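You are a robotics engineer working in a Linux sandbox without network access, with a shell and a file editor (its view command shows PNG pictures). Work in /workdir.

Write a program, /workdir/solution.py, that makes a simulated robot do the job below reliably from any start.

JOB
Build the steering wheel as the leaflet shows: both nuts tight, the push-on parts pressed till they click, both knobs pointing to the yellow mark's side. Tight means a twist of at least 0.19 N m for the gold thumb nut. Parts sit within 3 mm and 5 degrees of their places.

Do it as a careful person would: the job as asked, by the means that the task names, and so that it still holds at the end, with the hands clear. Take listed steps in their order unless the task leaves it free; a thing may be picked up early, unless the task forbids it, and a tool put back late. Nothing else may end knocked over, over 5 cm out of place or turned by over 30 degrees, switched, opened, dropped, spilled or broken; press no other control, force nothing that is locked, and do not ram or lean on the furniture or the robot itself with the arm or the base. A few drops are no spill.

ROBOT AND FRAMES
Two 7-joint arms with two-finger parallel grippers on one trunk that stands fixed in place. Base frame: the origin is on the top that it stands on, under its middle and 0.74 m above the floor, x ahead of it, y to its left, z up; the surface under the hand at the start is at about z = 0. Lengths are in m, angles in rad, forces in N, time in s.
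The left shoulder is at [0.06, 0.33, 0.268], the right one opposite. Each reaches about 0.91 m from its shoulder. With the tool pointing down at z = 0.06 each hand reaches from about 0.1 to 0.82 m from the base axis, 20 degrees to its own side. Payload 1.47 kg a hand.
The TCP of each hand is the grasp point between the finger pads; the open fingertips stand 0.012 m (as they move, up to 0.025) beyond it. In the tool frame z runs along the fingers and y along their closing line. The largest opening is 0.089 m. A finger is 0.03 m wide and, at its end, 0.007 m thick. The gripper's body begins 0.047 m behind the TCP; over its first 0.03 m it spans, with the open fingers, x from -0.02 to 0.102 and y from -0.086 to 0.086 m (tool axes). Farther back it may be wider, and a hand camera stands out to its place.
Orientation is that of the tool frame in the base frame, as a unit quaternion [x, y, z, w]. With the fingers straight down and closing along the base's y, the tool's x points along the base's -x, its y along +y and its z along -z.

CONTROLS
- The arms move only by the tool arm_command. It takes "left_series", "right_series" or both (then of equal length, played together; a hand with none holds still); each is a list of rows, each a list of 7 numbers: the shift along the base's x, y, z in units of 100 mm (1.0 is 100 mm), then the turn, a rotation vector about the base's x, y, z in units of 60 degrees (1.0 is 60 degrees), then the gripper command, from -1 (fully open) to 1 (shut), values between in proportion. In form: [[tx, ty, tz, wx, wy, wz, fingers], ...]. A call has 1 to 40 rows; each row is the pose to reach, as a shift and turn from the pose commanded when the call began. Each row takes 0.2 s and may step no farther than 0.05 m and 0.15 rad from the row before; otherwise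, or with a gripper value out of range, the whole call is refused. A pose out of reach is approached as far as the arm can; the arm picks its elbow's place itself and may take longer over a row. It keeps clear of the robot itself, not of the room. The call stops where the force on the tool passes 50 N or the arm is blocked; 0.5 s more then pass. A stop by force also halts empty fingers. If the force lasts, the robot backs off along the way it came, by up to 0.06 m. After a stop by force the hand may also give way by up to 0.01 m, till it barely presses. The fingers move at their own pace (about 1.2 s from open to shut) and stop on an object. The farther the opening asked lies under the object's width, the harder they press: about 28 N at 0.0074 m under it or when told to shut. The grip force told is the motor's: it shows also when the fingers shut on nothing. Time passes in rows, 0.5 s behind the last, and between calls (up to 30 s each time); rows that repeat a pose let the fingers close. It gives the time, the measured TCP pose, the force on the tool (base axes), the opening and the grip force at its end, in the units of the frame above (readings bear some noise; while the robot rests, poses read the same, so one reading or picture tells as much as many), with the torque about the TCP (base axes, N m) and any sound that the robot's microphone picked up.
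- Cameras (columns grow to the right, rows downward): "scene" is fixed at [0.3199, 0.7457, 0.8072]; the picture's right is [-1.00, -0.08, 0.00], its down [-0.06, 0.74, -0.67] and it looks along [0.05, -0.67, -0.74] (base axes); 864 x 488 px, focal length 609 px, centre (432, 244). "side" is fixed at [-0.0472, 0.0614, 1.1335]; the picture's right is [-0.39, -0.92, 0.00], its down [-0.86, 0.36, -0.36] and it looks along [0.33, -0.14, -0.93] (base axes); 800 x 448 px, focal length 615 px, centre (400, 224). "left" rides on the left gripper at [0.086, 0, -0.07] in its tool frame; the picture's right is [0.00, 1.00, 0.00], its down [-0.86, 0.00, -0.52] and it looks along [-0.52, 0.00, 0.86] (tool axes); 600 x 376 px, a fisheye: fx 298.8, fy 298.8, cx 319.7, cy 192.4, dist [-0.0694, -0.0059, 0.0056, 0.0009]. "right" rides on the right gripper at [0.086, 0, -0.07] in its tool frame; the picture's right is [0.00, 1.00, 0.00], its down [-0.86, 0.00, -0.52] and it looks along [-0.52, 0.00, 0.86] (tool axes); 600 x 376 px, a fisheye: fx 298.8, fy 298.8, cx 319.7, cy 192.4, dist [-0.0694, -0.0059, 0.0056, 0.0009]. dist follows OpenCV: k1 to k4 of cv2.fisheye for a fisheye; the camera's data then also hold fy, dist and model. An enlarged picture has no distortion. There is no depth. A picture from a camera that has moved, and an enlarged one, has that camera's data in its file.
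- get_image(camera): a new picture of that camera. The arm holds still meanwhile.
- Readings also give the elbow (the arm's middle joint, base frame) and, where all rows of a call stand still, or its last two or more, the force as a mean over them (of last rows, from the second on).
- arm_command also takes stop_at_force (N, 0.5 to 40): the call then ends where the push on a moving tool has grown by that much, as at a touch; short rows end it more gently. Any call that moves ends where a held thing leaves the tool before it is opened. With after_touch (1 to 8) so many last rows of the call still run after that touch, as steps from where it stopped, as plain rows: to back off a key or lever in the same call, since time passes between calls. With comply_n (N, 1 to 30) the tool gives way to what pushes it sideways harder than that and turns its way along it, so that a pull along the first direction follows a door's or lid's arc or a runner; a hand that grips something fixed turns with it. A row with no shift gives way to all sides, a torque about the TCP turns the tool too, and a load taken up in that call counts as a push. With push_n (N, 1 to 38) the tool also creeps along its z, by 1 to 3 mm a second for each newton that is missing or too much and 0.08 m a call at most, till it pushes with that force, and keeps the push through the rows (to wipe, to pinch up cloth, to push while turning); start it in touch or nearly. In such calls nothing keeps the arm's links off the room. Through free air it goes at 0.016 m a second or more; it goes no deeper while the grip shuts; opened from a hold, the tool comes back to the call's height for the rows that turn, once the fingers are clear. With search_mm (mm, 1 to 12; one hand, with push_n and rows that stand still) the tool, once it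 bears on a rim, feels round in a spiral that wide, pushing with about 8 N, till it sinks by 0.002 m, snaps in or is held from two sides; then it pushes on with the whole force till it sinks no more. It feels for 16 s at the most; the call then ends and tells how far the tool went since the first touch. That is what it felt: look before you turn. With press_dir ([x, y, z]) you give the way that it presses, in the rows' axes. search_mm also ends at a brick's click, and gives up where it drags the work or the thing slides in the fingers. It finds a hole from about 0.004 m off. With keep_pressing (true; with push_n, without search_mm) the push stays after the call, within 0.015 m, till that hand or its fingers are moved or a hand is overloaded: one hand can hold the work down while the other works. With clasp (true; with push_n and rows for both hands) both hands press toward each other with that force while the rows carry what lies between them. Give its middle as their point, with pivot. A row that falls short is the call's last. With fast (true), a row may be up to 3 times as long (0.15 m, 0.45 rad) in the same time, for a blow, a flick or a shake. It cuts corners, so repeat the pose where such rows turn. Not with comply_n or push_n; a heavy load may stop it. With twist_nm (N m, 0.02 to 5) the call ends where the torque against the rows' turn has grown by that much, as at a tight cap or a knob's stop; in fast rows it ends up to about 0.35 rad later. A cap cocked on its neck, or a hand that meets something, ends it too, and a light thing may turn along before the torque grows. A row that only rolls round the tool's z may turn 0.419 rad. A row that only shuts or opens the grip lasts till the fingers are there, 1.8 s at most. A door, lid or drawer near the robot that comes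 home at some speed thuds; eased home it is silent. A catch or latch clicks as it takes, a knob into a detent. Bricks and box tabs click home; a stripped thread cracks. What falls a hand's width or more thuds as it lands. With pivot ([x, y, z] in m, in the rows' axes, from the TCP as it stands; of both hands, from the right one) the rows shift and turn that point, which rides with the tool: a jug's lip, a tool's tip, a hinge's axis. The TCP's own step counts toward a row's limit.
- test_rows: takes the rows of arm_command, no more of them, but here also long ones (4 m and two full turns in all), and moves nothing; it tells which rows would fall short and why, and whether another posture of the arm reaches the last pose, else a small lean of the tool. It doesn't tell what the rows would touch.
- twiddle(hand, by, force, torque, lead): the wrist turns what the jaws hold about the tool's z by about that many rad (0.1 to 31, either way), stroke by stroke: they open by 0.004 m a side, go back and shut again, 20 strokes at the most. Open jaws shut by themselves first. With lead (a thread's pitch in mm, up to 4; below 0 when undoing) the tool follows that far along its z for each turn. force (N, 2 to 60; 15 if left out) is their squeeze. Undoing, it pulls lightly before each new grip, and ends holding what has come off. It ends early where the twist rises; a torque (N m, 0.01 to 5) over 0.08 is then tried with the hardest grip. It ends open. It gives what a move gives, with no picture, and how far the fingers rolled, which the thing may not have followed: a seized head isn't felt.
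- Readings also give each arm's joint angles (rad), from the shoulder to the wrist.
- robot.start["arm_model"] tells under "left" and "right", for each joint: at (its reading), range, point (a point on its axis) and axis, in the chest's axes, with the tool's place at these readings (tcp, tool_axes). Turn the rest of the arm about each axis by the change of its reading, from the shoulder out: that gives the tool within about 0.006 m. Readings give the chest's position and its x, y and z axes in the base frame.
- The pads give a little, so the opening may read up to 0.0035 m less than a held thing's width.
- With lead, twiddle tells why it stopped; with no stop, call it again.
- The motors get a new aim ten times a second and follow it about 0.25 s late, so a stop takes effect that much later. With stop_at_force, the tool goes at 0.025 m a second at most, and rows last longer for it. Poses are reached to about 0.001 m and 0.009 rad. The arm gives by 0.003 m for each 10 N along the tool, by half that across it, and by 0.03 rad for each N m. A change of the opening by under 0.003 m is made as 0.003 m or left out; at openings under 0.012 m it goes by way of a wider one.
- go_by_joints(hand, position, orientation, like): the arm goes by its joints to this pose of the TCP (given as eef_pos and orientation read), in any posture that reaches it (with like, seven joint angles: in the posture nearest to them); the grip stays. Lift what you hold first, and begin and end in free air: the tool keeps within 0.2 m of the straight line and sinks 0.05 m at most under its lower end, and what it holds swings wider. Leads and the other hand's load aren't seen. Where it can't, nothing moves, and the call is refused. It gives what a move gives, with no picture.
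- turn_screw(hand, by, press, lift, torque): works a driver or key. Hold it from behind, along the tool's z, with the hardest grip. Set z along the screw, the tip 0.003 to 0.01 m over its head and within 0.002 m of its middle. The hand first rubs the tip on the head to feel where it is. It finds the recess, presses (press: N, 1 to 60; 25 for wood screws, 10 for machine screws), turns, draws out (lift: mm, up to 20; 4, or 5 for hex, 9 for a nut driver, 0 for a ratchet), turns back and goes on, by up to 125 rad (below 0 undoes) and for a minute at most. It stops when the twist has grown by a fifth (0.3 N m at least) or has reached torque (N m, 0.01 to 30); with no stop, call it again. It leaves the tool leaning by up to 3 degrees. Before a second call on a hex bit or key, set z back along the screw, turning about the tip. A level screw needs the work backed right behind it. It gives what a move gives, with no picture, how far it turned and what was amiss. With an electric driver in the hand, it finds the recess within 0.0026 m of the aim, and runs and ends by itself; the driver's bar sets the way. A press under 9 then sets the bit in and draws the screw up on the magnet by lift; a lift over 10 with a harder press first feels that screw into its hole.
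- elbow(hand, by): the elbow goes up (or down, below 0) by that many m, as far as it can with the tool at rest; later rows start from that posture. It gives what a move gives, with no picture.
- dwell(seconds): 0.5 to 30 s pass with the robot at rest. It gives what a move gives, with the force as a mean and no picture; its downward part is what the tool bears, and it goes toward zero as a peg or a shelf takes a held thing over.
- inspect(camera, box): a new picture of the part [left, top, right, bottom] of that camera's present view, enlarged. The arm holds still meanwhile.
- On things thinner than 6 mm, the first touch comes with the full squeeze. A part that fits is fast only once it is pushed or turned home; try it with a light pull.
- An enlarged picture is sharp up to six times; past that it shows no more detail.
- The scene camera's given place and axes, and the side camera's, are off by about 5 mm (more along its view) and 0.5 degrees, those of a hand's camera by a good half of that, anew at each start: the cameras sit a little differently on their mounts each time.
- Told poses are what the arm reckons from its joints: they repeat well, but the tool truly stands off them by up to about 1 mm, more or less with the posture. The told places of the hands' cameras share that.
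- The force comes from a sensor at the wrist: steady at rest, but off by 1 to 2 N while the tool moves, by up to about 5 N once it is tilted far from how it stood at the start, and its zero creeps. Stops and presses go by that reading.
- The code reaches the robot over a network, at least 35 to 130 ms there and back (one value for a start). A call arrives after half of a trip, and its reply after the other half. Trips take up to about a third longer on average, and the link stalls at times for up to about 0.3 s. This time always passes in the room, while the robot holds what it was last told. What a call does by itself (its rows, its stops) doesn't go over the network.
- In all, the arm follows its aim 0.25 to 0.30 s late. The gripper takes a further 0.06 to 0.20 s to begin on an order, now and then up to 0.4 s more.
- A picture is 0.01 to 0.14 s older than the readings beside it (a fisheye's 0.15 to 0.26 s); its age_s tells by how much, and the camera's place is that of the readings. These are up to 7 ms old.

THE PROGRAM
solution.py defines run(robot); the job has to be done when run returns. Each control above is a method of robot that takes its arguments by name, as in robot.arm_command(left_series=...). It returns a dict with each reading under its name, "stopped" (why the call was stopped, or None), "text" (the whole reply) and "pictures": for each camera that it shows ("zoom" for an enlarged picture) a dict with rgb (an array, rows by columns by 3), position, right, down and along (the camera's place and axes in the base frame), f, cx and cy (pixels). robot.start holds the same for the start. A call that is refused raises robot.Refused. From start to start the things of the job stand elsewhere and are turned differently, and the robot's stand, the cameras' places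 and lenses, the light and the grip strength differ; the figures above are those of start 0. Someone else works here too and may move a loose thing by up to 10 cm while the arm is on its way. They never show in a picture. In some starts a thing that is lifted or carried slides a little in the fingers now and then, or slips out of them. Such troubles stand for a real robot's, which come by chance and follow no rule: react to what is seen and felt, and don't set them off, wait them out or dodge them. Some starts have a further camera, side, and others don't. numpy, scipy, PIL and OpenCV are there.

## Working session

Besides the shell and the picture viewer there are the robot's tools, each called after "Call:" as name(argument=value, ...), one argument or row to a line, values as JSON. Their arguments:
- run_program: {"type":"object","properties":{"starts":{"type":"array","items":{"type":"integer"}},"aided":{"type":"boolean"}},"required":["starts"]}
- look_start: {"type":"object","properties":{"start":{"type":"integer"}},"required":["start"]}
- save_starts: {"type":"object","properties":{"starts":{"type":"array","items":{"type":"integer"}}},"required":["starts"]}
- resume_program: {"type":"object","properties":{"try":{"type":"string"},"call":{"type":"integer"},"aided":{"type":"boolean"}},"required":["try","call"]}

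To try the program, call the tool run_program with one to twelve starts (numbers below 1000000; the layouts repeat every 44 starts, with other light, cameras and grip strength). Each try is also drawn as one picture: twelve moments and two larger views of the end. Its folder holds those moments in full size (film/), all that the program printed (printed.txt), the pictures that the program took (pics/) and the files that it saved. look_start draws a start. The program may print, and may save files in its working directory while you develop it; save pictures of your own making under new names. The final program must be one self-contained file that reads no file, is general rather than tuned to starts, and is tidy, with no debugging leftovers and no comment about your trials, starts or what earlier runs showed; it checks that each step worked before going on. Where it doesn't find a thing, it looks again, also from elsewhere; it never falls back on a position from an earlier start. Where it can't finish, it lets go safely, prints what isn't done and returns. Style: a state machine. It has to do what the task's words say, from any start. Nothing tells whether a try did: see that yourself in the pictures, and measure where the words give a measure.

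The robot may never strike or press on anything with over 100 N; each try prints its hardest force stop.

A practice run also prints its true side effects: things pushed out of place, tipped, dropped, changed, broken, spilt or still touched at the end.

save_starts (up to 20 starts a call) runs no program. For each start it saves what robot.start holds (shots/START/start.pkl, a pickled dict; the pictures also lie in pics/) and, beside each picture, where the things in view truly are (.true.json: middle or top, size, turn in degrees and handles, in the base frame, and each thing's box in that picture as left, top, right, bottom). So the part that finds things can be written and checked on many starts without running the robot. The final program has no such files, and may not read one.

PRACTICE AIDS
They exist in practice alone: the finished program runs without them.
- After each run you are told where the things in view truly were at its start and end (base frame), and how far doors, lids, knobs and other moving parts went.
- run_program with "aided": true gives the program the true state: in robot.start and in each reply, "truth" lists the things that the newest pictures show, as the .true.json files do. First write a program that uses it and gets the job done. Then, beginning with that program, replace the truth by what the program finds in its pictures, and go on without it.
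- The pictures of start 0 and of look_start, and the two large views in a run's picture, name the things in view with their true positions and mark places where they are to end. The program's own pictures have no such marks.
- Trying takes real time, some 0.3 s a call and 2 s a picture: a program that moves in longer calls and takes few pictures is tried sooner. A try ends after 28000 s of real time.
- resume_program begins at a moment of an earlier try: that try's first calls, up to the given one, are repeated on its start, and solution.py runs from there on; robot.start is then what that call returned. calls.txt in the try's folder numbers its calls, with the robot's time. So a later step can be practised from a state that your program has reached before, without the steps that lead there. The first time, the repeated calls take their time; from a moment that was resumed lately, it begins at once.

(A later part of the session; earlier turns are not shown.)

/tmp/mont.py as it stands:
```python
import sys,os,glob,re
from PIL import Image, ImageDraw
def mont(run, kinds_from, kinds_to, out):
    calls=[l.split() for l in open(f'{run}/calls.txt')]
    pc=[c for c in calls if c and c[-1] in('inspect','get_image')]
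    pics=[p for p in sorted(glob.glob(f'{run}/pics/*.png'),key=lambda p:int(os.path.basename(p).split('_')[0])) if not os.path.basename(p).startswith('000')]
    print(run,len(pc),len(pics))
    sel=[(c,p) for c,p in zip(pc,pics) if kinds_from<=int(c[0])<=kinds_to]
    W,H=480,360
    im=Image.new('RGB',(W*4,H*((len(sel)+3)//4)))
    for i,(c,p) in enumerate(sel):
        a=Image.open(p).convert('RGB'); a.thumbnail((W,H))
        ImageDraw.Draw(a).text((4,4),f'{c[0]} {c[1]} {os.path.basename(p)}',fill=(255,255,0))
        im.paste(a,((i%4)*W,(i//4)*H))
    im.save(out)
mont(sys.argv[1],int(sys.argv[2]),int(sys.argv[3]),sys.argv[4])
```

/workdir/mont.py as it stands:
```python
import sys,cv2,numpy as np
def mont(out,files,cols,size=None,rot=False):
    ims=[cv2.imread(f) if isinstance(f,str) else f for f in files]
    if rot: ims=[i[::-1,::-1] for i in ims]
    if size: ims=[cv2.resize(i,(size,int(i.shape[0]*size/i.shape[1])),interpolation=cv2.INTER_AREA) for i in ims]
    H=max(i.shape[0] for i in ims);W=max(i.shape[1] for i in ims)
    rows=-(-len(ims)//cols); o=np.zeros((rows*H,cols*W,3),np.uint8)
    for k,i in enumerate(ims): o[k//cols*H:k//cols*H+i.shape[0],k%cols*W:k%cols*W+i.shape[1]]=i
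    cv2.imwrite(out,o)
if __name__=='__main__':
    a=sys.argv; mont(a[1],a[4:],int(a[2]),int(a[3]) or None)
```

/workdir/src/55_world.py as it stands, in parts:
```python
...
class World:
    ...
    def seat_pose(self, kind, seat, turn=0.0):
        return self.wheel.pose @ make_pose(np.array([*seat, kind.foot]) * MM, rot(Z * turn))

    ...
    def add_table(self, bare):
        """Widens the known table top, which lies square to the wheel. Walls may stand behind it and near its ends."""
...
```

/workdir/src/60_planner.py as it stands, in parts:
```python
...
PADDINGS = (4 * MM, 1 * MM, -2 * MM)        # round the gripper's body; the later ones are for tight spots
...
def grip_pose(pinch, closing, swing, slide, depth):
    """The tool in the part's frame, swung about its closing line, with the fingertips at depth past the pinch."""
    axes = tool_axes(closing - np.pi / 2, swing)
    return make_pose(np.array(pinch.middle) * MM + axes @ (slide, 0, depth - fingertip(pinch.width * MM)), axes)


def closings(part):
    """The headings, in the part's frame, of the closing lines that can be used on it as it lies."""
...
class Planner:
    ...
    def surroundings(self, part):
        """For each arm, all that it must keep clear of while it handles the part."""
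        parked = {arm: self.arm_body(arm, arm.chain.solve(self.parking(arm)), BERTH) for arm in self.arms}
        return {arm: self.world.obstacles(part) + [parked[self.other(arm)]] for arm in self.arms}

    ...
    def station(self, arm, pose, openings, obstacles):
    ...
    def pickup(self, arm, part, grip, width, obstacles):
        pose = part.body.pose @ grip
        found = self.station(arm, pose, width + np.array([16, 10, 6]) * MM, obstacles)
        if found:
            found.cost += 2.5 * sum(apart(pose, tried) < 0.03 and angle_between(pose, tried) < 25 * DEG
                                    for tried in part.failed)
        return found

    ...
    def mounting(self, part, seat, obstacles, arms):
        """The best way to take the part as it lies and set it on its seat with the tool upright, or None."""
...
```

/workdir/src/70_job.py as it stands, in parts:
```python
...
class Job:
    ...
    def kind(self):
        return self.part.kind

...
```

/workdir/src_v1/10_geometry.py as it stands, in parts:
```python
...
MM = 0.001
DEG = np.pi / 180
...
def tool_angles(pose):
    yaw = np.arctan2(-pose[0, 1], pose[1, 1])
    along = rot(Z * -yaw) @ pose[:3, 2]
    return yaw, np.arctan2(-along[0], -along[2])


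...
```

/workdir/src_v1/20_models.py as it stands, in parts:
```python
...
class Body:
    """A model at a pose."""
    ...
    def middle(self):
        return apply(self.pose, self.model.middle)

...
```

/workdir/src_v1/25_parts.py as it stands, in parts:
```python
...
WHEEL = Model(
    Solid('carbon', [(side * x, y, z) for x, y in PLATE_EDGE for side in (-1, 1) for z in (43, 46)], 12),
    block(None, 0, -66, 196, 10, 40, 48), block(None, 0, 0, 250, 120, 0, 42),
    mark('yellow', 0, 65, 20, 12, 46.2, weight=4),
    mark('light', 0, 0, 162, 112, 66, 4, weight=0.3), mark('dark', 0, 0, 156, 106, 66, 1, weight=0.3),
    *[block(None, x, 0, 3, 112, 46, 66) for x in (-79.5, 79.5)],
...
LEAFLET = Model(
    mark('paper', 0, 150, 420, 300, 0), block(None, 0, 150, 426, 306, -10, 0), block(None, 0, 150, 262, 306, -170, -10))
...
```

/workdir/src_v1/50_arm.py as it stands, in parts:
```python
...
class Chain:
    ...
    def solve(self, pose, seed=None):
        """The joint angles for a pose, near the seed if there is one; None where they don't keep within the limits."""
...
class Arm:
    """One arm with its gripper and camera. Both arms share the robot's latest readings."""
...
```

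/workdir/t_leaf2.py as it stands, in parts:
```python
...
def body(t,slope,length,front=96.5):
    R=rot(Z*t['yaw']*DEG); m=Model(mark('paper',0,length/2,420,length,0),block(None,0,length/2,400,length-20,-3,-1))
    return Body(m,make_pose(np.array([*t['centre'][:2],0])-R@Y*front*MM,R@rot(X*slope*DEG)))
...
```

```bash
cd /workdir; sed -E 's/ q\[[^]]*\]//; s/ +/ /g' runs/045_start142/log.txt | grep -vE "^ [0-9]+ t[0-9]" | cut -c1-200 | head -120
```

```text
== SURVEY None None t0 real 0
 fit #3 sh1.00 su0.83 ev30 other [317.2 185.3 430.3] y-179.9 t179.9
 fit #6 sh1.00 su0.82 ev29 other [360.8 -66.1 371.2] y179.9 t180.0
 settle #7 sh1.00 su0.87 ev982 wheel [377.8 -20.5 44. ] y-90.2 t0.1 ERR [-3.2 -0.5 -0. ] y-0.2 T0
 fit #8 sh1.00 su0.86 ev1074 wheel [378.1 -20.4 44. ] y-90.3 t0.1 ERR [-2.9 -0.4 -0. ] y-0.3 T0
 settle #7 sh0.46 su0.97 ev628 leaflet [672.2 -19.1 132.4] y-91.5 t62.0 ERR [ 0.2 -2.1 -0.6] y-0.5 T0
 rests #9 sh0.81 su0.75 ev550 face plate [ 413.4 -232.1 7.5] y5.1 t0.0 ERR [-2.6 -1.1 -0.5] y0.1 T0
 NOTED face plate [ 413.4 -232.1 7.5] y5.1 t0.0 ERR [-2.6 -1.1 -0.5] y0.1 T0
 rests #10 sh0.89 su0.92 ev802 circuit board [655.4 434.5 6. ] y-121.2 t0.2 ERR [-0.6 -2.5 0. ] y-0.2 T0
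 NOTED circuit board [655.4 434.5 6. ] y-121.2 t0.2 ERR [-0.6 -2.5 0. ] y-0.2 T0
 rests #11 sh1.00 su0.87 ev190 hand grip [454.9 303.1 10. ] y-86.0 t0.0 ERR [-1.1 -1.9 0. ] y0.0 T0
 NOTED hand grip [454.9 303.1 10. ] y-86.0 t0.0 ERR [-1.1 -1.9 0. ] y0.0 T0
 rests #12 sh1.00 su0.72 ev74 light bar [308.1 145.8 5.5] y170.3 t90.0 ERR [-0.9 -0.2 -0.5] y-179.7 T90
 rests #12 sh1.00 su0.29 ev-76 display [309.8 149.5 21. ] y-9.8 t90.0 ERR [182.8 -71.5 11. ] y-115.8 T0
 NOTED light bar [308.1 145.8 5.5] y170.3 t90.0 ERR [-0.9 -0.2 -0.5] y-179.7 T90
 rests #13 sh1.00 su0.49 ev-1 orange knob [536.9 84. 10.3] y62.1 t90.0 ERR [276.9 538. 1.3] y103.1 T0
 rests #14 sh1.00 su0.62 ev24 orange knob [ 292. -184.1 10.3] y-48.4 t90.0 ERR [ 32. 269.9 1.3] y-7.4 T0
 hue fails orange knob
 rests #15 sh1.00 su0.49 ev-2 orange knob [ 250.2 -105.9 10.3] y-93.9 t90.0 ERR [ -9.8 348.1 1.3] y-52.9 T0
 rests #16 sh1.00 su0.93 ev104 purple knob [529.4 374.9 9.1] y-5.6 t0.0 ERR [-0.6 -1.1 0.1] y0.4 T0
 pointing purple knob [529.4 374.9 9.1] y-6.9 t0.0 ERR [-0.6 -1.1 0.1] y-0.9 T0
 NOTED purple knob [529.4 374.9 9.1] y-6.9 t0.0 ERR [-0.6 -1.1 0.1] y-0.9 T0
 rests #17 sh1.00 su0.89 ev89 thumb nut [536.8 84.3 7.5] y1.3 t0.0 ERR [-1.2 -1.7 -0.5] y89.3 T0
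 rests #17 sh1.00 su0.42 ev-10 yellow cap [538.8 86.1 6.5] y2.0 t180.0 ERR [285.8 196.1 -0.5] y161.0 T0
 NOTED thumb nut [536.8 84.3 7.5] y1.3 t0.0 ERR [-1.2 -1.7 -0.5] y89.3 T0
 rests #18 sh1.00 su0.37 ev-27 thumb nut [ 253. -107.6 7.5] y2.2 t0.0 ERR [-43. 78.4 -0.5] y-174.8 T0
 rests #19 sh1.00 su0.94 ev94 thumb nut [ 292.9 -186. 7.5] y-1.2 t0.0 ERR [-3.1 -0. -0.5] y-178.2 T0
 rests #19 sh1.00 su0.48 ev-4 yellow cap [ 291.9 -186.5 9.5] y173.8 t90.0 ERR [ 38.9 -76.5 2.5] y-27.2 T0
 NOTED thumb nut [ 292.9 -186. 7.5] y-1.2 t0.0 ERR [-3.1 -0. -0.5] y-178.2 T0
 rests #20 sh1.00 su0.89 ev66 yellow cap [ 250.3 -109.8 6.5] y0.3 t0.0 ERR [-2.7 0.2 -0.5] y159.3 T0
 rests #20 sh1.00 su0.36 ev-29 thumb nut [ 247.6 -107.5 7.5] y-2.8 t0.0 ERR [-48.4 78.5 -0.5] y-179.8 T0
 NOTED yellow cap [ 250.3 -109.8 6.5] y0.3 t0.0 ERR [-2.7 0.2 -0.5] y159.3 T0
 rests #21 sh1.00 su1.00 ev101 green cap [ 198.5 -257.5 6.5] y-1.6 t0.0 ERR [-3.5 -0.5 -0.5] y81.4 T0
 NOTED green cap [ 198.5 -257.5 6.5] y-1.6 t0.0 ERR [-3.5 -0.5 -0.5] y81.4 T0
 settle #22 sh0.45 su0.97 ev614 leaflet [672.3 -19.1 132.4] y-91.5 t62.0 ERR [ 0.3 -2.1 -0.6] y-0.5 T0
 settle #23 sh0.45 su0.53 ev46 leaflet [673.5 40.3 132.4] y-91.2 t62.0 ERR [ 1.5 57.3 -0.6] y-0.2 T0
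 rests #24 sh1.00 su0.93 ev233 hand grip [ 460.2 -349.5 10. ] y-102.6 t0.0 ERR [-1.8 2.5 0. ] y-179.6 T0
 NOTED hand grip [ 460.2 -349.5 10. ] y-102.6 t0.0 ERR [-1.8 2.5 0. ] y-179.6 T0
 rests #25 sh1.00 su1.00 ev176 orange knob [ 258.4 -453.8 9.1] y-40.1 t0.0 ERR [-1.6 0.2 0.1] y0.9 T0
 pointing orange knob [ 258.4 -453.8 9.1] y-40.1 t0.0 ERR [-1.6 0.2 0.1] y0.9 T0
 NOTED orange knob [ 258.4 -453.8 9.1] y-40.1 t0.0 ERR [-1.6 0.2 0.1] y0.9 T0
 rests #26 sh0.92 su0.93 ev56 red cap [ 661.7 -271.3 6.5] y0.4 t0.0 ERR [-3.3 0.7 -0.5] y1.4 T0
 NOTED red cap [ 661.7 -271.3 6.5] y0.4 t0.0 ERR [-3.3 0.7 -0.5] y1.4 T0
 rests #27 sh1.00 su0.93 ev73 blue cap [ 424.9 -468.8 6.5] y-1.3 t0.0 ERR [-1.1 1.2 -0.5] y-151.3 T0
 NOTED blue cap [ 424.9 -468.8 6.5] y-1.3 t0.0 ERR [-1.1 1.2 -0.5] y-151.3 T0
 settle #30 sh0.41 su0.90 ev458 leaflet [671.7 -17.9 132.5] y-91.1 t62.0 ERR [-0.3 -0.9 -0.5] y-0.1 T0
 rests #31 sh1.00 su0.99 ev571 display [126.7 219.7 10.1] y105.9 t0.1 ERR [-0.3 -1.3 0.1] y-0.1 T0
 rests #31 sh1.00 su0.17 ev-151 light bar [130.2 220.5 10.1] y-137.0 t180.0 ERR [-178.8 74.5 4.1] y-127.0 T90
 NOTED display [126.7 219.7 10.1] y105.9 t0.1 ERR [-0.3 -1.3 0.1] y-0.1 T0
 eye [array([-1.1, 2.3, -1.3]), array([ 0.1, -0.8, -1.3])] missing [] (array([-0.6, -0.4]), array([0.6, 0.4]))
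== CHOOSE None None t29 real 92
== PLAN circuit board (0, 0) t29 real 92
 plan left cost 1.3 turn 0.0 open 28 from [58.8 0.2] to [380.1 -20.5 77.8] [89.7 -0. ] 0.0s
== APPROACH circuit board (0, 0) t29 real 92
 recognise #36 sh0.98 su0.96 ev1033 circuit board [655.7 437.2 6. ] y-121.1 t0.1 ERR [-0.3 0.2 0. ] y-0.1 T0
 recognise #40 sh0.91 su0.94 ev908 circuit board [655.7 437.3 6. ] y-121.1 t0.1 ERR [-0.3 0.3 0. ] y-0.1 T0
== GRASP circuit board (0, 0) t47 real 123
== CARRY circuit board (0, 0) t54 real 134
== ALIGN circuit board (0, 0) t62 real 151
 pinpoint #50 sh0.39 su0.83 ev430 wheel [380. -19.2 44. ] y-90.2 t0.1 ERR [-1. 0.8 -0. ] y-0.2 T0
 in_fingers #50 sh0.88 su0.76 ev497 circuit board [376.1 -19.8 92.6] y-90.5 t0.3 ERR [ 0.1 1.2 -0.4] y-0.5 T0
== INSERT circuit board (0, 0) t65 real 159
== FASTEN circuit board (0, 0) t70 real 168
== CHECK circuit board (0, 0) t73 real 173
 pinpoint #58 sh0.58 su0.82 ev615 wheel [380. -19.2 44. ] y-90.2 t0.1 ERR [-2. 0.8 -0. ] y-0.2 T0
 settle #58 sh0.92 su0.90 ev828 circuit board [377.9 -18.7 55.6] y-90.0 t0.0 ERR [-0.1 1.3 -0.4] y0.0 T0
== CHOOSE circuit board (0, 0) t75 real 178
== PLAN light bar (0, 44) t75 real 178
 plan left cost 1.7 turn None open 72 from [-99.7 -35. ] to [179.5 78.5 25.3] [170.3 47.9] 0.3s
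== APPROACH light bar (0, 44) t75 real 179
 recognise #62 sh1.00 su0.83 ev138 light bar [308.5 145.6 5.5] y-9.8 t90.0 ERR [-0.5 -0.4 -0.5] y0.2 T90
== PLAN light bar (0, 44) t82 real 192
 plan left cost 5.1 turn None open 72 from [80.2 -0. ] to [200. 75. 23.3] [80.2 -0. ] 0.7s
== APPROACH light bar (0, 44) t82 real 193
 recognise #65 sh1.00 su0.78 ev134 light bar [309.4 146. 5.5] y-9.7 t90.0 ERR [ 0.4 -0. -0.5] y0.3 T90
 recognise #68 sh0.80 su0.84 ev133 light bar [309.2 146.3 5.5] y-9.8 t90.0 ERR [ 0.2 0.3 -0.5] y0.2 T90
== GRASP light bar (0, 44) t95 real 218
== SET_DOWN light bar (0, 44) t103 real 231
 recognise #80 sh1.00 su0.73 ev107 light bar [199.9 74.6 5.5] y-9.8 t90.0 ERR [-0.1 0.6 -0.5] y0.2 T90
== PLAN light bar (0, 44) t113 real 256
 plan left cost 1.4 turn None open 72 from [ 80.2 -35. ] to [203.6 45.5 25.3] [80.2 47.9] 0.2s
== APPROACH light bar (0, 44) t113 real 256
 recognise #84 sh1.00 su0.80 ev154 light bar [199.7 75.2 5.5] y-10.0 t90.0 ERR [-0.3 1.2 -0.5] y-0.0 T90
 recognise #87 sh1.00 su0.84 ev178 light bar [200.5 75.8 5.5] y-10.3 t90.0 ERR [ 0.5 1.8 -0.5] y-0.3 T90
== GRASP light bar (0, 44) t125 real 282
== SET_DOWN light bar (0, 44) t133 real 298
 recognise #99 sh1.00 su0.95 ev230 light bar [201. 26. 10.2] y-11.1 t0.0 ERR [-0. 0. 0.2] y-0.1 T0
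== PLAN light bar (0, 44) t146 real 332
 plan right cost 2.8 turn 0.0 open 72 from [-101.1 0. ] to [413.9 -19.2 80.3] [179.8 -0. ] 0.2s
== APPROACH light bar (0, 44) t146 real 332
 recognise #106 sh1.00 su0.93 ev221 light bar [200.3 25. 10.2] y-10.9 t0.0 ERR [-0.7 -1. 0.2] y0.1 T0
 recognise #109 sh1.00 su0.93 ev219 light bar [200.1 25. 10.2] y-10.9 t0.0 ERR [-0.9 -1. 0.2] y0.1 T0
== GRASP light bar (0, 44) t167 real 373
== CARRY light bar (0, 44) t175 real 387
== ALIGN light bar (0, 44) t178 real 396
 pinpoint #118 sh0.54 su0.54 ev52 circuit board [376.5 -20.6 55.1] y-89.9 t0.0 ERR [-1.5 -0.6 -0.9] y0.1 T0
 in_fingers #118 sh0.94 su0.63 ev64 light bar [421.2 -19.9 82. ] y-90.4 t0.2 ERR [-1.8 -0.9 -0. ] y-0.4 T0
== INSERT light bar (0, 44) t181 real 405
== FASTEN light bar (0, 44) t184 real 412
== CHECK light bar (0, 44) t187 real 418
 pinpoint #125 sh0.59 su0.78 ev374 circuit board [376.5 -20.5 55.2] y-89.7 t0.1 ERR [-1.5 -1.5 -0.8] y0.3 T0
 settle #125 sh1.00 su0.69 ev98 light bar [420.4 -20.4 62.8] y-90.0 t0.6 ERR [-1.6 -0.4 -0.2] y-0.0 T0
== PRESS light bar (0, 44) t188 real 422
== CHECK light bar (0, 44) t198 real 440
 pinpoint #134 sh0.60 su0.80 ev407 circuit board [375.6 -21.4 55.1] y-90.1 t0.1 ERR [-1.4 -1.4 -0.9] y-0.1 T0
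 settle #134 sh1.00 su0.71 ev106 light bar [419.4 -21.4 61.8] y-89.9 t0.6 ERR [-1.6 -1.4 -0.2] y0.1 T0
== CHOOSE light bar (0, 44) t200 real 446
== PLAN display (0, 12) t200 real 446
 plan left cost 1.1 turn None open 58 from [105.9 -30. ] to [177.2 67.4 29.8] [105.9 -30. ] 2.0s
== APPROACH display (0, 12) t200 real 448
 recognise #141 sh1.00 su1.00 ev496 display [126.4 222.3 10.1] y105.7 t0.1 ERR [-0.6 1.3 0.1] y-0.3 T0
 recognise #144 sh1.00 su0.99 ev416 display [126.3 223.1 10.1] y105.7 t0.1 ERR [-0.7 2.1 0.1] y-0.3 T0
== GRASP display (0, 12) t220 real 484
== SET_DOWN display (0, 12) t228 real 501
 recognise #156 sh1.00 su1.00 ev501 display [174.8 74.3 10.1] y105.7 t0.1 ERR [-0.2 1.3 0.1] y-0.3 T0
== PLAN display (0, 12) t238 real 531
 plan right cost 1.3 turn 0.0 open 74 from [-164.3 -0. ] to [387.6 -21.5 79.8] [-0.1 -0. ] 0.1s
== APPROACH display (0, 12) t238 real 531
 recognise #163 sh1.00 su0.99 ev540 display [174.3 72. 10.1] y105.9 t0.1 ERR [-0.7 -1. 0.1] y-0.1 T0
 recognise #166 sh1.00 su0.99 ev533 display [174.1 71.9 10.1] y105.9 t0.1 ERR [-0.9 -1.1 0.1] y-0.1 T0
```

```bash
cd /workdir; cat > t_136.py <<'E'
import pickle,sys,importlib.util,numpy as np
src=''.join(open(f).read() for f in sorted(__import__('glob').glob('/workdir/src/[1-8]*.py')))
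exec(compile(src,'sol','exec'))
np.set_printoptions(suppress=True,precision=3,linewidth=200)
def load(fn):
    d=pickle.load(open(fn,'rb')); w=World()
    for p,(n,pose,seat) in zip(w.parts,d['parts']):
        p.body=None if pose is None else Body(p.kind.model,pose); p.seat=seat
    w.wheel=Body(WHEEL,d['wheel']); w.leaflet=Body(LEAFLET,d['leaflet']); w.add_table(d['bare'])
    st=pickle.load(open('shots/0/start.pkl','rb'))
    rd=dict(st); rd.update(d['readings'])
    class R: start=rd; Refused=Exception
    arms=[Arm(R,rd,s) for s in ('left','right')]
    return w,arms,Planner(w,arms),d
if __name__=='__main__':
    w,arms,pl,d=load('runs/045_start136/worlds/0030.pkl')
    print(w.extent[1:], w.leaflet.pose[:3,3], [a.chain.shoulder for a in arms])
    part=w.parts[0]; obs=pl.surroundings(part); pinch=part.kind.pinch
    for arm in arms:
      for closing in closings(part):
        grip=grip_pose(pinch,closing,0,0,(pinch.middle[2]-pinch.tips[0])*MM)
        st=pl.pickup(arm,part,grip,pinch.width*MM,obs[arm])
        goal=w.seat_pose(part.kind,(0,0),0)@grip
        en=pl.station(arm,goal,[(pinch.width+5)*MM],obs[arm])
        print(arm.side,closing,'start',np.array(tool_angles(part.body.pose@grip))/DEG,st,'\n    end',np.array(tool_angles(goal))/DEG,en, arm.chain.solve(goal))
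    for pad in PADDINGS:
        pl.padding=pad; print(pad,pl.mounting(part,(0,0),obs,arms))
E
python3 t_136.py; sed -n 1,75p src/50_arm.py; ls runs | grep -E "start(4|48|92)$"
```

```text
(array([-0.642, -0.415]), array([0.641, 0.413])) [ 0.54  -0.055  0.   ] [array([0.06 , 0.33 , 0.268]), array([ 0.06 , -0.33 ,  0.268])]
left 1.5707963267948966 start [0.615 0.003] None 
    end [-90.089  -0.   ] Station(cost=np.float64(0.3952513321277771), opening=0.0169, joints=array([0.982, 0.12 , 0.   , 2.077, 0.002, 0.945, 2.551])) [0.982 0.273 0.    2.165 0.002 0.703 2.55 ]
left 4.71238898038469 start [-179.385   -0.003] None 
    end [89.911 -0.   ] Station(cost=np.float64(0.09357144007407413), opening=0.0169, joints=array([ 0.983,  0.118,  0.   ,  2.08 , -0.002,  0.944, -0.587])) [ 0.983  0.272  0.     2.168 -0.002  0.701 -0.586]
right 1.5707963267948966 start [0.615 0.003] None 
    end [-90.089  -0.   ] Station(cost=np.float64(0.09357144007407413), opening=0.0169, joints=array([-0.017,  0.111,  0.   ,  1.786, -0.371,  1.261, -0.422])) [-0.03   0.18   0.     1.955 -0.413  1.036 -0.335]
right 4.71238898038469 start [-179.385   -0.003] None 
    end [89.911 -0.   ] None [ 1.517  0.238  0.     1.974  0.03   0.578 -2.17 ]
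0.004 None
0.001 None
-0.002 None
# ---------------------------------------------------------------- the arms

WIDEST = 0.0888
ROW_TURN = 0.14
BRISK, CAREFUL, GENTLE, CREEP = 0.045, 0.03, 0.012, 0.002


class Dropped(Exception):
    """The held part has left the fingers."""


class Blocked(Exception):
    """A move met something, fell short or has no free way."""


class Chain:
    """An arm's kinematics. Postures are sought with the elbow up, in the upright plane through the shoulder."""

    def __init__(self, start, side, tool):
        model, chest = start['arm_model'][side], np.array(start['chest axes'])
        self.zero, self.limits, self.tool = np.array(model['at']), np.array(model['range']), tool
        self.axes = np.array([unit(axis) for axis in np.array(model['axis']) @ chest])
        self.points = np.array(model['point']) @ chest + start['chest position']
        self.shoulder = self.points[0]

    def frames(self, joints):
        """The tool's pose, and each joint's axis and a point on it."""
        turning, shift, axes, points = np.eye(3), np.zeros(3), [], []
        for axis, point, angle in zip(self.axes, self.points, joints - self.zero):
            axes.append(turning @ axis)
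            points.append(turning @ point + shift)
            turning = turning @ rot(axis * angle)
            shift = points[-1] - turning @ point
        return make_pose(shift, turning) @ self.tool, np.array(axes), np.array(points)

    def solve(self, pose, seed=None):
        """The joint angles for a pose, near the seed if there is one; None where they don't keep within the limits."""
        wrist = pose[:3, 3] - 0.25 * pose[:3, 2] - self.shoulder
        if norm(wrist) > 0.75:
            return None
        roll = wrap(tool_angles(pose)[0] - heading(wrist) - np.pi) * np.sign(self.axes[6, 2])
        joints = np.array([heading(wrist) * np.sign(self.axes[0, 2]), 0, 0, 2, 0, 1.2, roll] if seed is None else seed)
        free = [0, 1, 3, 4, 5, 6]
        for _ in range(25):
            tool, axes, points = self.frames(joints)
            error = np.concatenate([(pose - tool)[:3, 3], 0.3 * cv2.Rodrigues(pose[:3, :3] @ tool[:3, :3].T)[0][:, 0]])
            if norm(error) < 1e-4:
                joints[6] = wrap(joints[6])
                return joints if self.leeway(joints) > 0 else None
            slopes = np.hstack([np.cross(axes, tool[:3, 3] - points), 0.3 * axes])[free].T
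            step = np.linalg.solve(slopes.T @ slopes + 1e-4 * np.eye(6), slopes.T @ error)
            joints[free] += step * min(1, 0.6 / abs(step).max())
        return None

    def leeway(self, joints):
        """How far the joints are from their limits and from the stretched arm, less a margin."""
        room = np.minimum(joints - self.limits[:, 0], self.limits[:, 1] - joints) - (0.2, 0.1, 0, 0.02, 0.2, 0.1, 0.1)
        return min(room.min(), joints[3] - 0.72)

    def balls(self, joints, whole=False):
        """Balls round the wrist and the forearm; if whole, round the upper arm and the hand too."""
        tool, axes, points = self.frames(joints)
        wrist, flange, back = points[4], points[6], -tool[:3, 2]
        forearm = axes[4] * np.sign(axes[4] @ (points[3] - wrist))
        balls = [(*(wrist + forearm * run), 0.055) for run in np.arange(0, 0.35, 0.055)]
        balls += [(*(flange + back * run), 0.048) for run in (0.03, 0.07, 0.11)]
        if whole:
            balls += [(*point, 0.065) for point in np.linspace(points[1], points[3], 5)]
            balls += [(*apply(tool, point), 0.075) for point in ((0, 0.02, -0.04), (0, -0.02, -0.04), (0.05, 0, -0.1))]
        return np.array(balls)


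class Arm:
    """One arm with its gripper and camera. Both arms share the robot's latest readings."""

026_start4
033_start4
036_start48
038_start48
```

```bash
cd /workdir; python3 /tmp/mont.py runs/044_start142 100 126 v/m142b.png; sed -n 110,236p src/50_arm.py; sed -n 1,85p src/30_vision.py
```

```text
runs/044_start142 251 251
        self.at_rest = control == 'dwell'
        return reply

    def rows(self, poses):
        fingers = np.clip(1 - 2 * self.opening / WIDEST, -1, 1)
        rows = [(*(pose - self.aim)[:3, 3] * 10, *rotvec(pose[:3, :3] @ self.aim[:3, :3].T) / (60 * DEG), fingers)
                for pose in poses]
        return {f'{self.side}_series': np.array(rows).tolist()}

    def reaches(self, poses):
        return 'every row is in reach' in self.robot.test_rows(**self.rows(poses))['text']

    def conclude(self, reply, goal, by_feel=False):
        """Takes stock after a move. Unless it went by feel, it has to have arrived."""
        miss = max(norm((self.pose - goal)[:3, 3]), 0.1 * angle_between(self.pose, goal))
        self.aim = self.pose if reply['stopped'] or miss > 2 * MM else goal
        if self.load and (self.gap < 6 * MM or 'left the tool' in (reply['stopped'] or '')):
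            raise Dropped
        if not by_feel and (reply['stopped'] or miss > 14 * MM):
            raise Blocked

    def command(self, poses, **feel):
        reply = self.call('arm_command', **self.rows(poses), **feel)
        self.conclude(reply, self.pose if 'push_n' in feel else poses[-1], bool(feel))
        return reply

    def follow(self, poses, step=BRISK, **feel):
        """Goes through the poses along straight lines, in rows no longer than step."""
        rows, last = [], self.aim
        for pose in poses:
            count = int(max(norm((pose - last)[:3, 3]) / step, angle_between(last, pose) / ROW_TURN)) + 1
            rows += [between(last, pose, (row + 1) / count) for row in range(count)]
            last = pose
        while True:
            count = len(list(itertools.takewhile(lambda row: angle_between(self.aim, row) < 3, rows[:40])))
            reply, rows = self.command(rows[:count], **feel), rows[count:]
            if not rows or reply['stopped']:
                return reply

    def move(self, pose, step=BRISK):
        if not np.allclose(pose, self.aim, atol=2e-4):
            self.follow([pose], step)

    def rise(self, height, step=CAREFUL):
        self.move(moved(self.aim, Z * height), step)

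    def touch(self, pose, force=3, step=CREEP):
        """Goes toward the pose until it meets something; tells whether it did."""
        return bool(self.follow([pose], step, stop_at_force=force)['stopped'])

    def push(self, force, slant=0.0, **feel):
        """Presses down. The arm yields outward under a load, which a slant toward its shoulder makes up for."""
        outward = unit((self.aim[:3, 3] - self.chain.shoulder) * (1, 1, 0))
        return self.command([self.aim] * 3, push_n=force, press_dir=(-Z - slant * outward).tolist(), **feel)

    def shove(self, height, count=1):
        """A step up or down from a touch or a press, which leaves the arm short of its aim."""
        reply = self.call('arm_command', **self.rows([moved(self.aim, Z * height)] * count))
        self.conclude(reply, self.pose, by_feel=True)

    def withdraw(self, height):
        top = moved(self.pose, Z * height)
        self.shove(0.03)
        self.move(at_height(self.aim, max(top[2, 3], self.aim[2, 3])), CAREFUL)

    def tug(self):
        """Pulls lightly at what the fingers hold, and tells whether that is fast."""
        low = self.aim
        fast = self.touch(moved(low, Z * 5 * MM), 5)
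        if fast:
            self.move(low)
        return fast

    def grip(self, opening):
        if abs(opening - self.opening) > 1 * MM:
            self.opening = opening
            self.command([self.aim])

    def release(self, spare=6 * MM):
        self.load = None
        self.grip(min(self.gap + spare, WIDEST))

    def swing(self, joints):
        """Goes by the joints to this posture."""
        pose = self.chain.frames(joints)[0]
        reply = self.call('go_by_joints', hand=self.side, position=pose[:3, 3].tolist(), like=joints.tolist(),
                          orientation=Rotation.from_matrix(pose[:3, :3]).as_quat().tolist())
        self.conclude(reply, pose)

    def twiddle(self, **arguments):
        self.load = None
        reply = self.call('twiddle', hand=self.side, **arguments)
        self.aim, self.opening = self.pose, self.gap
        return reply

    def view(self, picture):
        return View(picture, self.pose[:3, :3] @ self.eye_error, [self.hand], self.table_hue)

    def come_to_rest(self):
        """Waits out the age of a picture, so that it shows the present pose."""
        if not self.at_rest:
            self.conclude(self.call('dwell', seconds=0.5), self.aim, by_feel=True)

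    def look(self):
        self.come_to_rest()
        return self.view(self.robot.get_image(camera=self.side)['pictures'][self.side])

    def zoom(self, point, radius):
        """An enlarged picture of what lies within the radius round the point."""
        self.come_to_rest()
        lens = self.lens.carried(self.pose)
        half = int(np.clip(radius * lens.scale(point), 50, lens.size.min() // 2))
        middle = np.clip(lens.project(point), half, lens.size - half).astype(int)
        box = [*(middle - half).tolist(), *(middle + half).tolist()]
        return self.view(self.robot.inspect(camera=self.side, box=box)['pictures']['zoom'])

    def calibrate(self):
        """Measures how the camera really sits on its mount, from where it shows the open fingers."""
        self.grip(0.055)
        view = self.zoom(apply(self.pose, Z * 0.008), 0.07)
        view.blockers = []
        hand = Body(hand_model(self.gap + 1 * MM), self.pose)
        match = fit(view, hand, doubts(4, 4, 0.01, 0.01), 5 * MM, axes=self.pose[:3, :3])
        if match.holds(0.4, 0.2):
            self.eye_error -= apply(inverse(self.pose), match.body.pose[:3, 3])


# ---------------------------------------------------------------- vision

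# How the inside of an outline differs from its surroundings: weights on the logarithms of red, green and blue,
# and on a difference of any kind.
LOOKS = {
    'light': (1, 1, 1, 0), 'dark': (-1, -1, -1, 0), 'any': (0, 0, 0, 2), 'faint': (0, 0, 0, 4.5),
    'grey': (7, -7, 0, 0), 'paper': (6, -4, 0, 0), 'carbon': (2, -4, -1, 0), 'red': (3, -1.5, -1.5, 0),
    'orange': (3, -1, -2, 0), 'yellow': (2, 1, -3, 0), 'green': (-2.5, 5, -2.5, 0), 'plain': (2.5, -5, 2.5, 0),
    'blue': (-3, -1, 4, 0), 'purple': (1, -4, 3, 0), 'on orange': (-3, 1, 2, 0), 'on purple': (-1, 4, -3, 0),
}
CLOSE_UP = 3 / MM           # pixels per metre from which faint edges are sought


def logs(rgb):
    return np.log(np.maximum(rgb, 0) + 12)


def sample(image, pixels):
    flat = pixels.reshape(-1, pixels.shape[-2], 2).astype(np.float32)
    values = cv2.remap(image, flat, None, cv2.INTER_LINEAR, borderMode=cv2.BORDER_REPLICATE)
    return values.reshape(pixels.shape[:-1] + image.shape[2:])


class View:
    """A picture with its camera. Blockers are bodies known to stand in the line of sight."""

    def __init__(self, picture, shift=0.0, blockers=(), table_hue=None):
        u, _, v = np.linalg.svd(np.array([picture['right'], picture['down'], picture['along']], float))
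        self.axes, self.eye = u @ v, np.array(picture['position'], float) + shift
        self.focal = np.array([picture['f'], picture.get('fy', picture['f'])])
        self.middle = np.array([picture['cx'], picture['cy']]) - 0.5
        self.bend = picture['dist'] if picture.get('model') == 'fisheye' else None
        self.rgb = cv2.GaussianBlur(np.asarray(picture['rgb'], np.float32), (0, 0), 0.8)
        self.size = np.array(self.rgb.shape[1::-1])
        self.blockers, self.table_hue = list(blockers), table_hue
        self.soft = {}

    def carried(self, motion):
        """The same camera after a rigid motion, to foresee what it would show."""
        other = copy.copy(self)
        other.eye, other.axes = apply(motion, self.eye), self.axes @ motion[:3, :3].T
        other.blockers = [body.at(motion @ body.pose) for body in self.blockers]
        return other

    def softened(self, width):
        if width not in self.soft:
            self.soft[width] = logs(cv2.GaussianBlur(self.rgb, (0, 0), width / 3))
        return self.soft[width]

    def project(self, points):
        local = (points - self.eye) @ self.axes.T
        if self.bend is None:
            return self.middle + self.focal * local[..., :2] / np.maximum(local[..., 2:], 1e-3)
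        off_axis = np.hypot(local[..., :1], local[..., 1:2]) + 1e-9
        angle = np.arctan2(off_axis, local[..., 2:])
        bent = angle * np.polyval([*self.bend[::-1], 1], np.minimum(angle, 1.3) ** 2)
        return self.middle + self.focal * local[..., :2] * bent / off_axis

    def shows(self, pixels, border=4):
        inside = ((pixels > border) & (pixels < self.size - border - 1)).all(-1)
        return inside if self.bend is None else inside & (norm((pixels - self.middle) / self.focal) < 0.96)

    def scale(self, point):
        """Pixels per metre at the point."""
        reach = point - self.eye
        return self.focal[0] / max(norm(reach) if self.bend is not None else reach @ self.axes[2], 0.02)

    def silhouette(self, bodies, margin=0.0):
        """A mask of the pixels that the blockers and the given bodies cover, widened by the margin."""
        mask = np.zeros(self.size[::-1], np.uint8)
        for body in [*self.blockers, *bodies]:
            for solid in body.model.solids:
                corners = apply(body.pose, solid.corners)
                if ((corners - self.eye) @ self.axes[2]).min() > 0.01 and (solid.look or body in self.blockers):
                    halfway = (corners[:, None] + corners[::max(len(corners) // 8, 1)]).reshape(-1, 3) / 2
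                    hull = cv2.convexHull(np.int32(self.project(np.vstack([corners, halfway]))))
                    cv2.fillConvexPoly(mask, hull, 1)
                    cv2.polylines(mask, [hull], True, 1, int(2 * margin * self.scale(corners[0])) + 2)
        return mask

    def hidden(self, points, bodies=()):
        """Which of the points lie behind or inside a blocker or one of the given bodies."""
        covered = np.zeros(len(points), bool)
        for body in [*self.blockers, *bodies]:
            covered |= body.cuts(self.eye, points).any(1)
```

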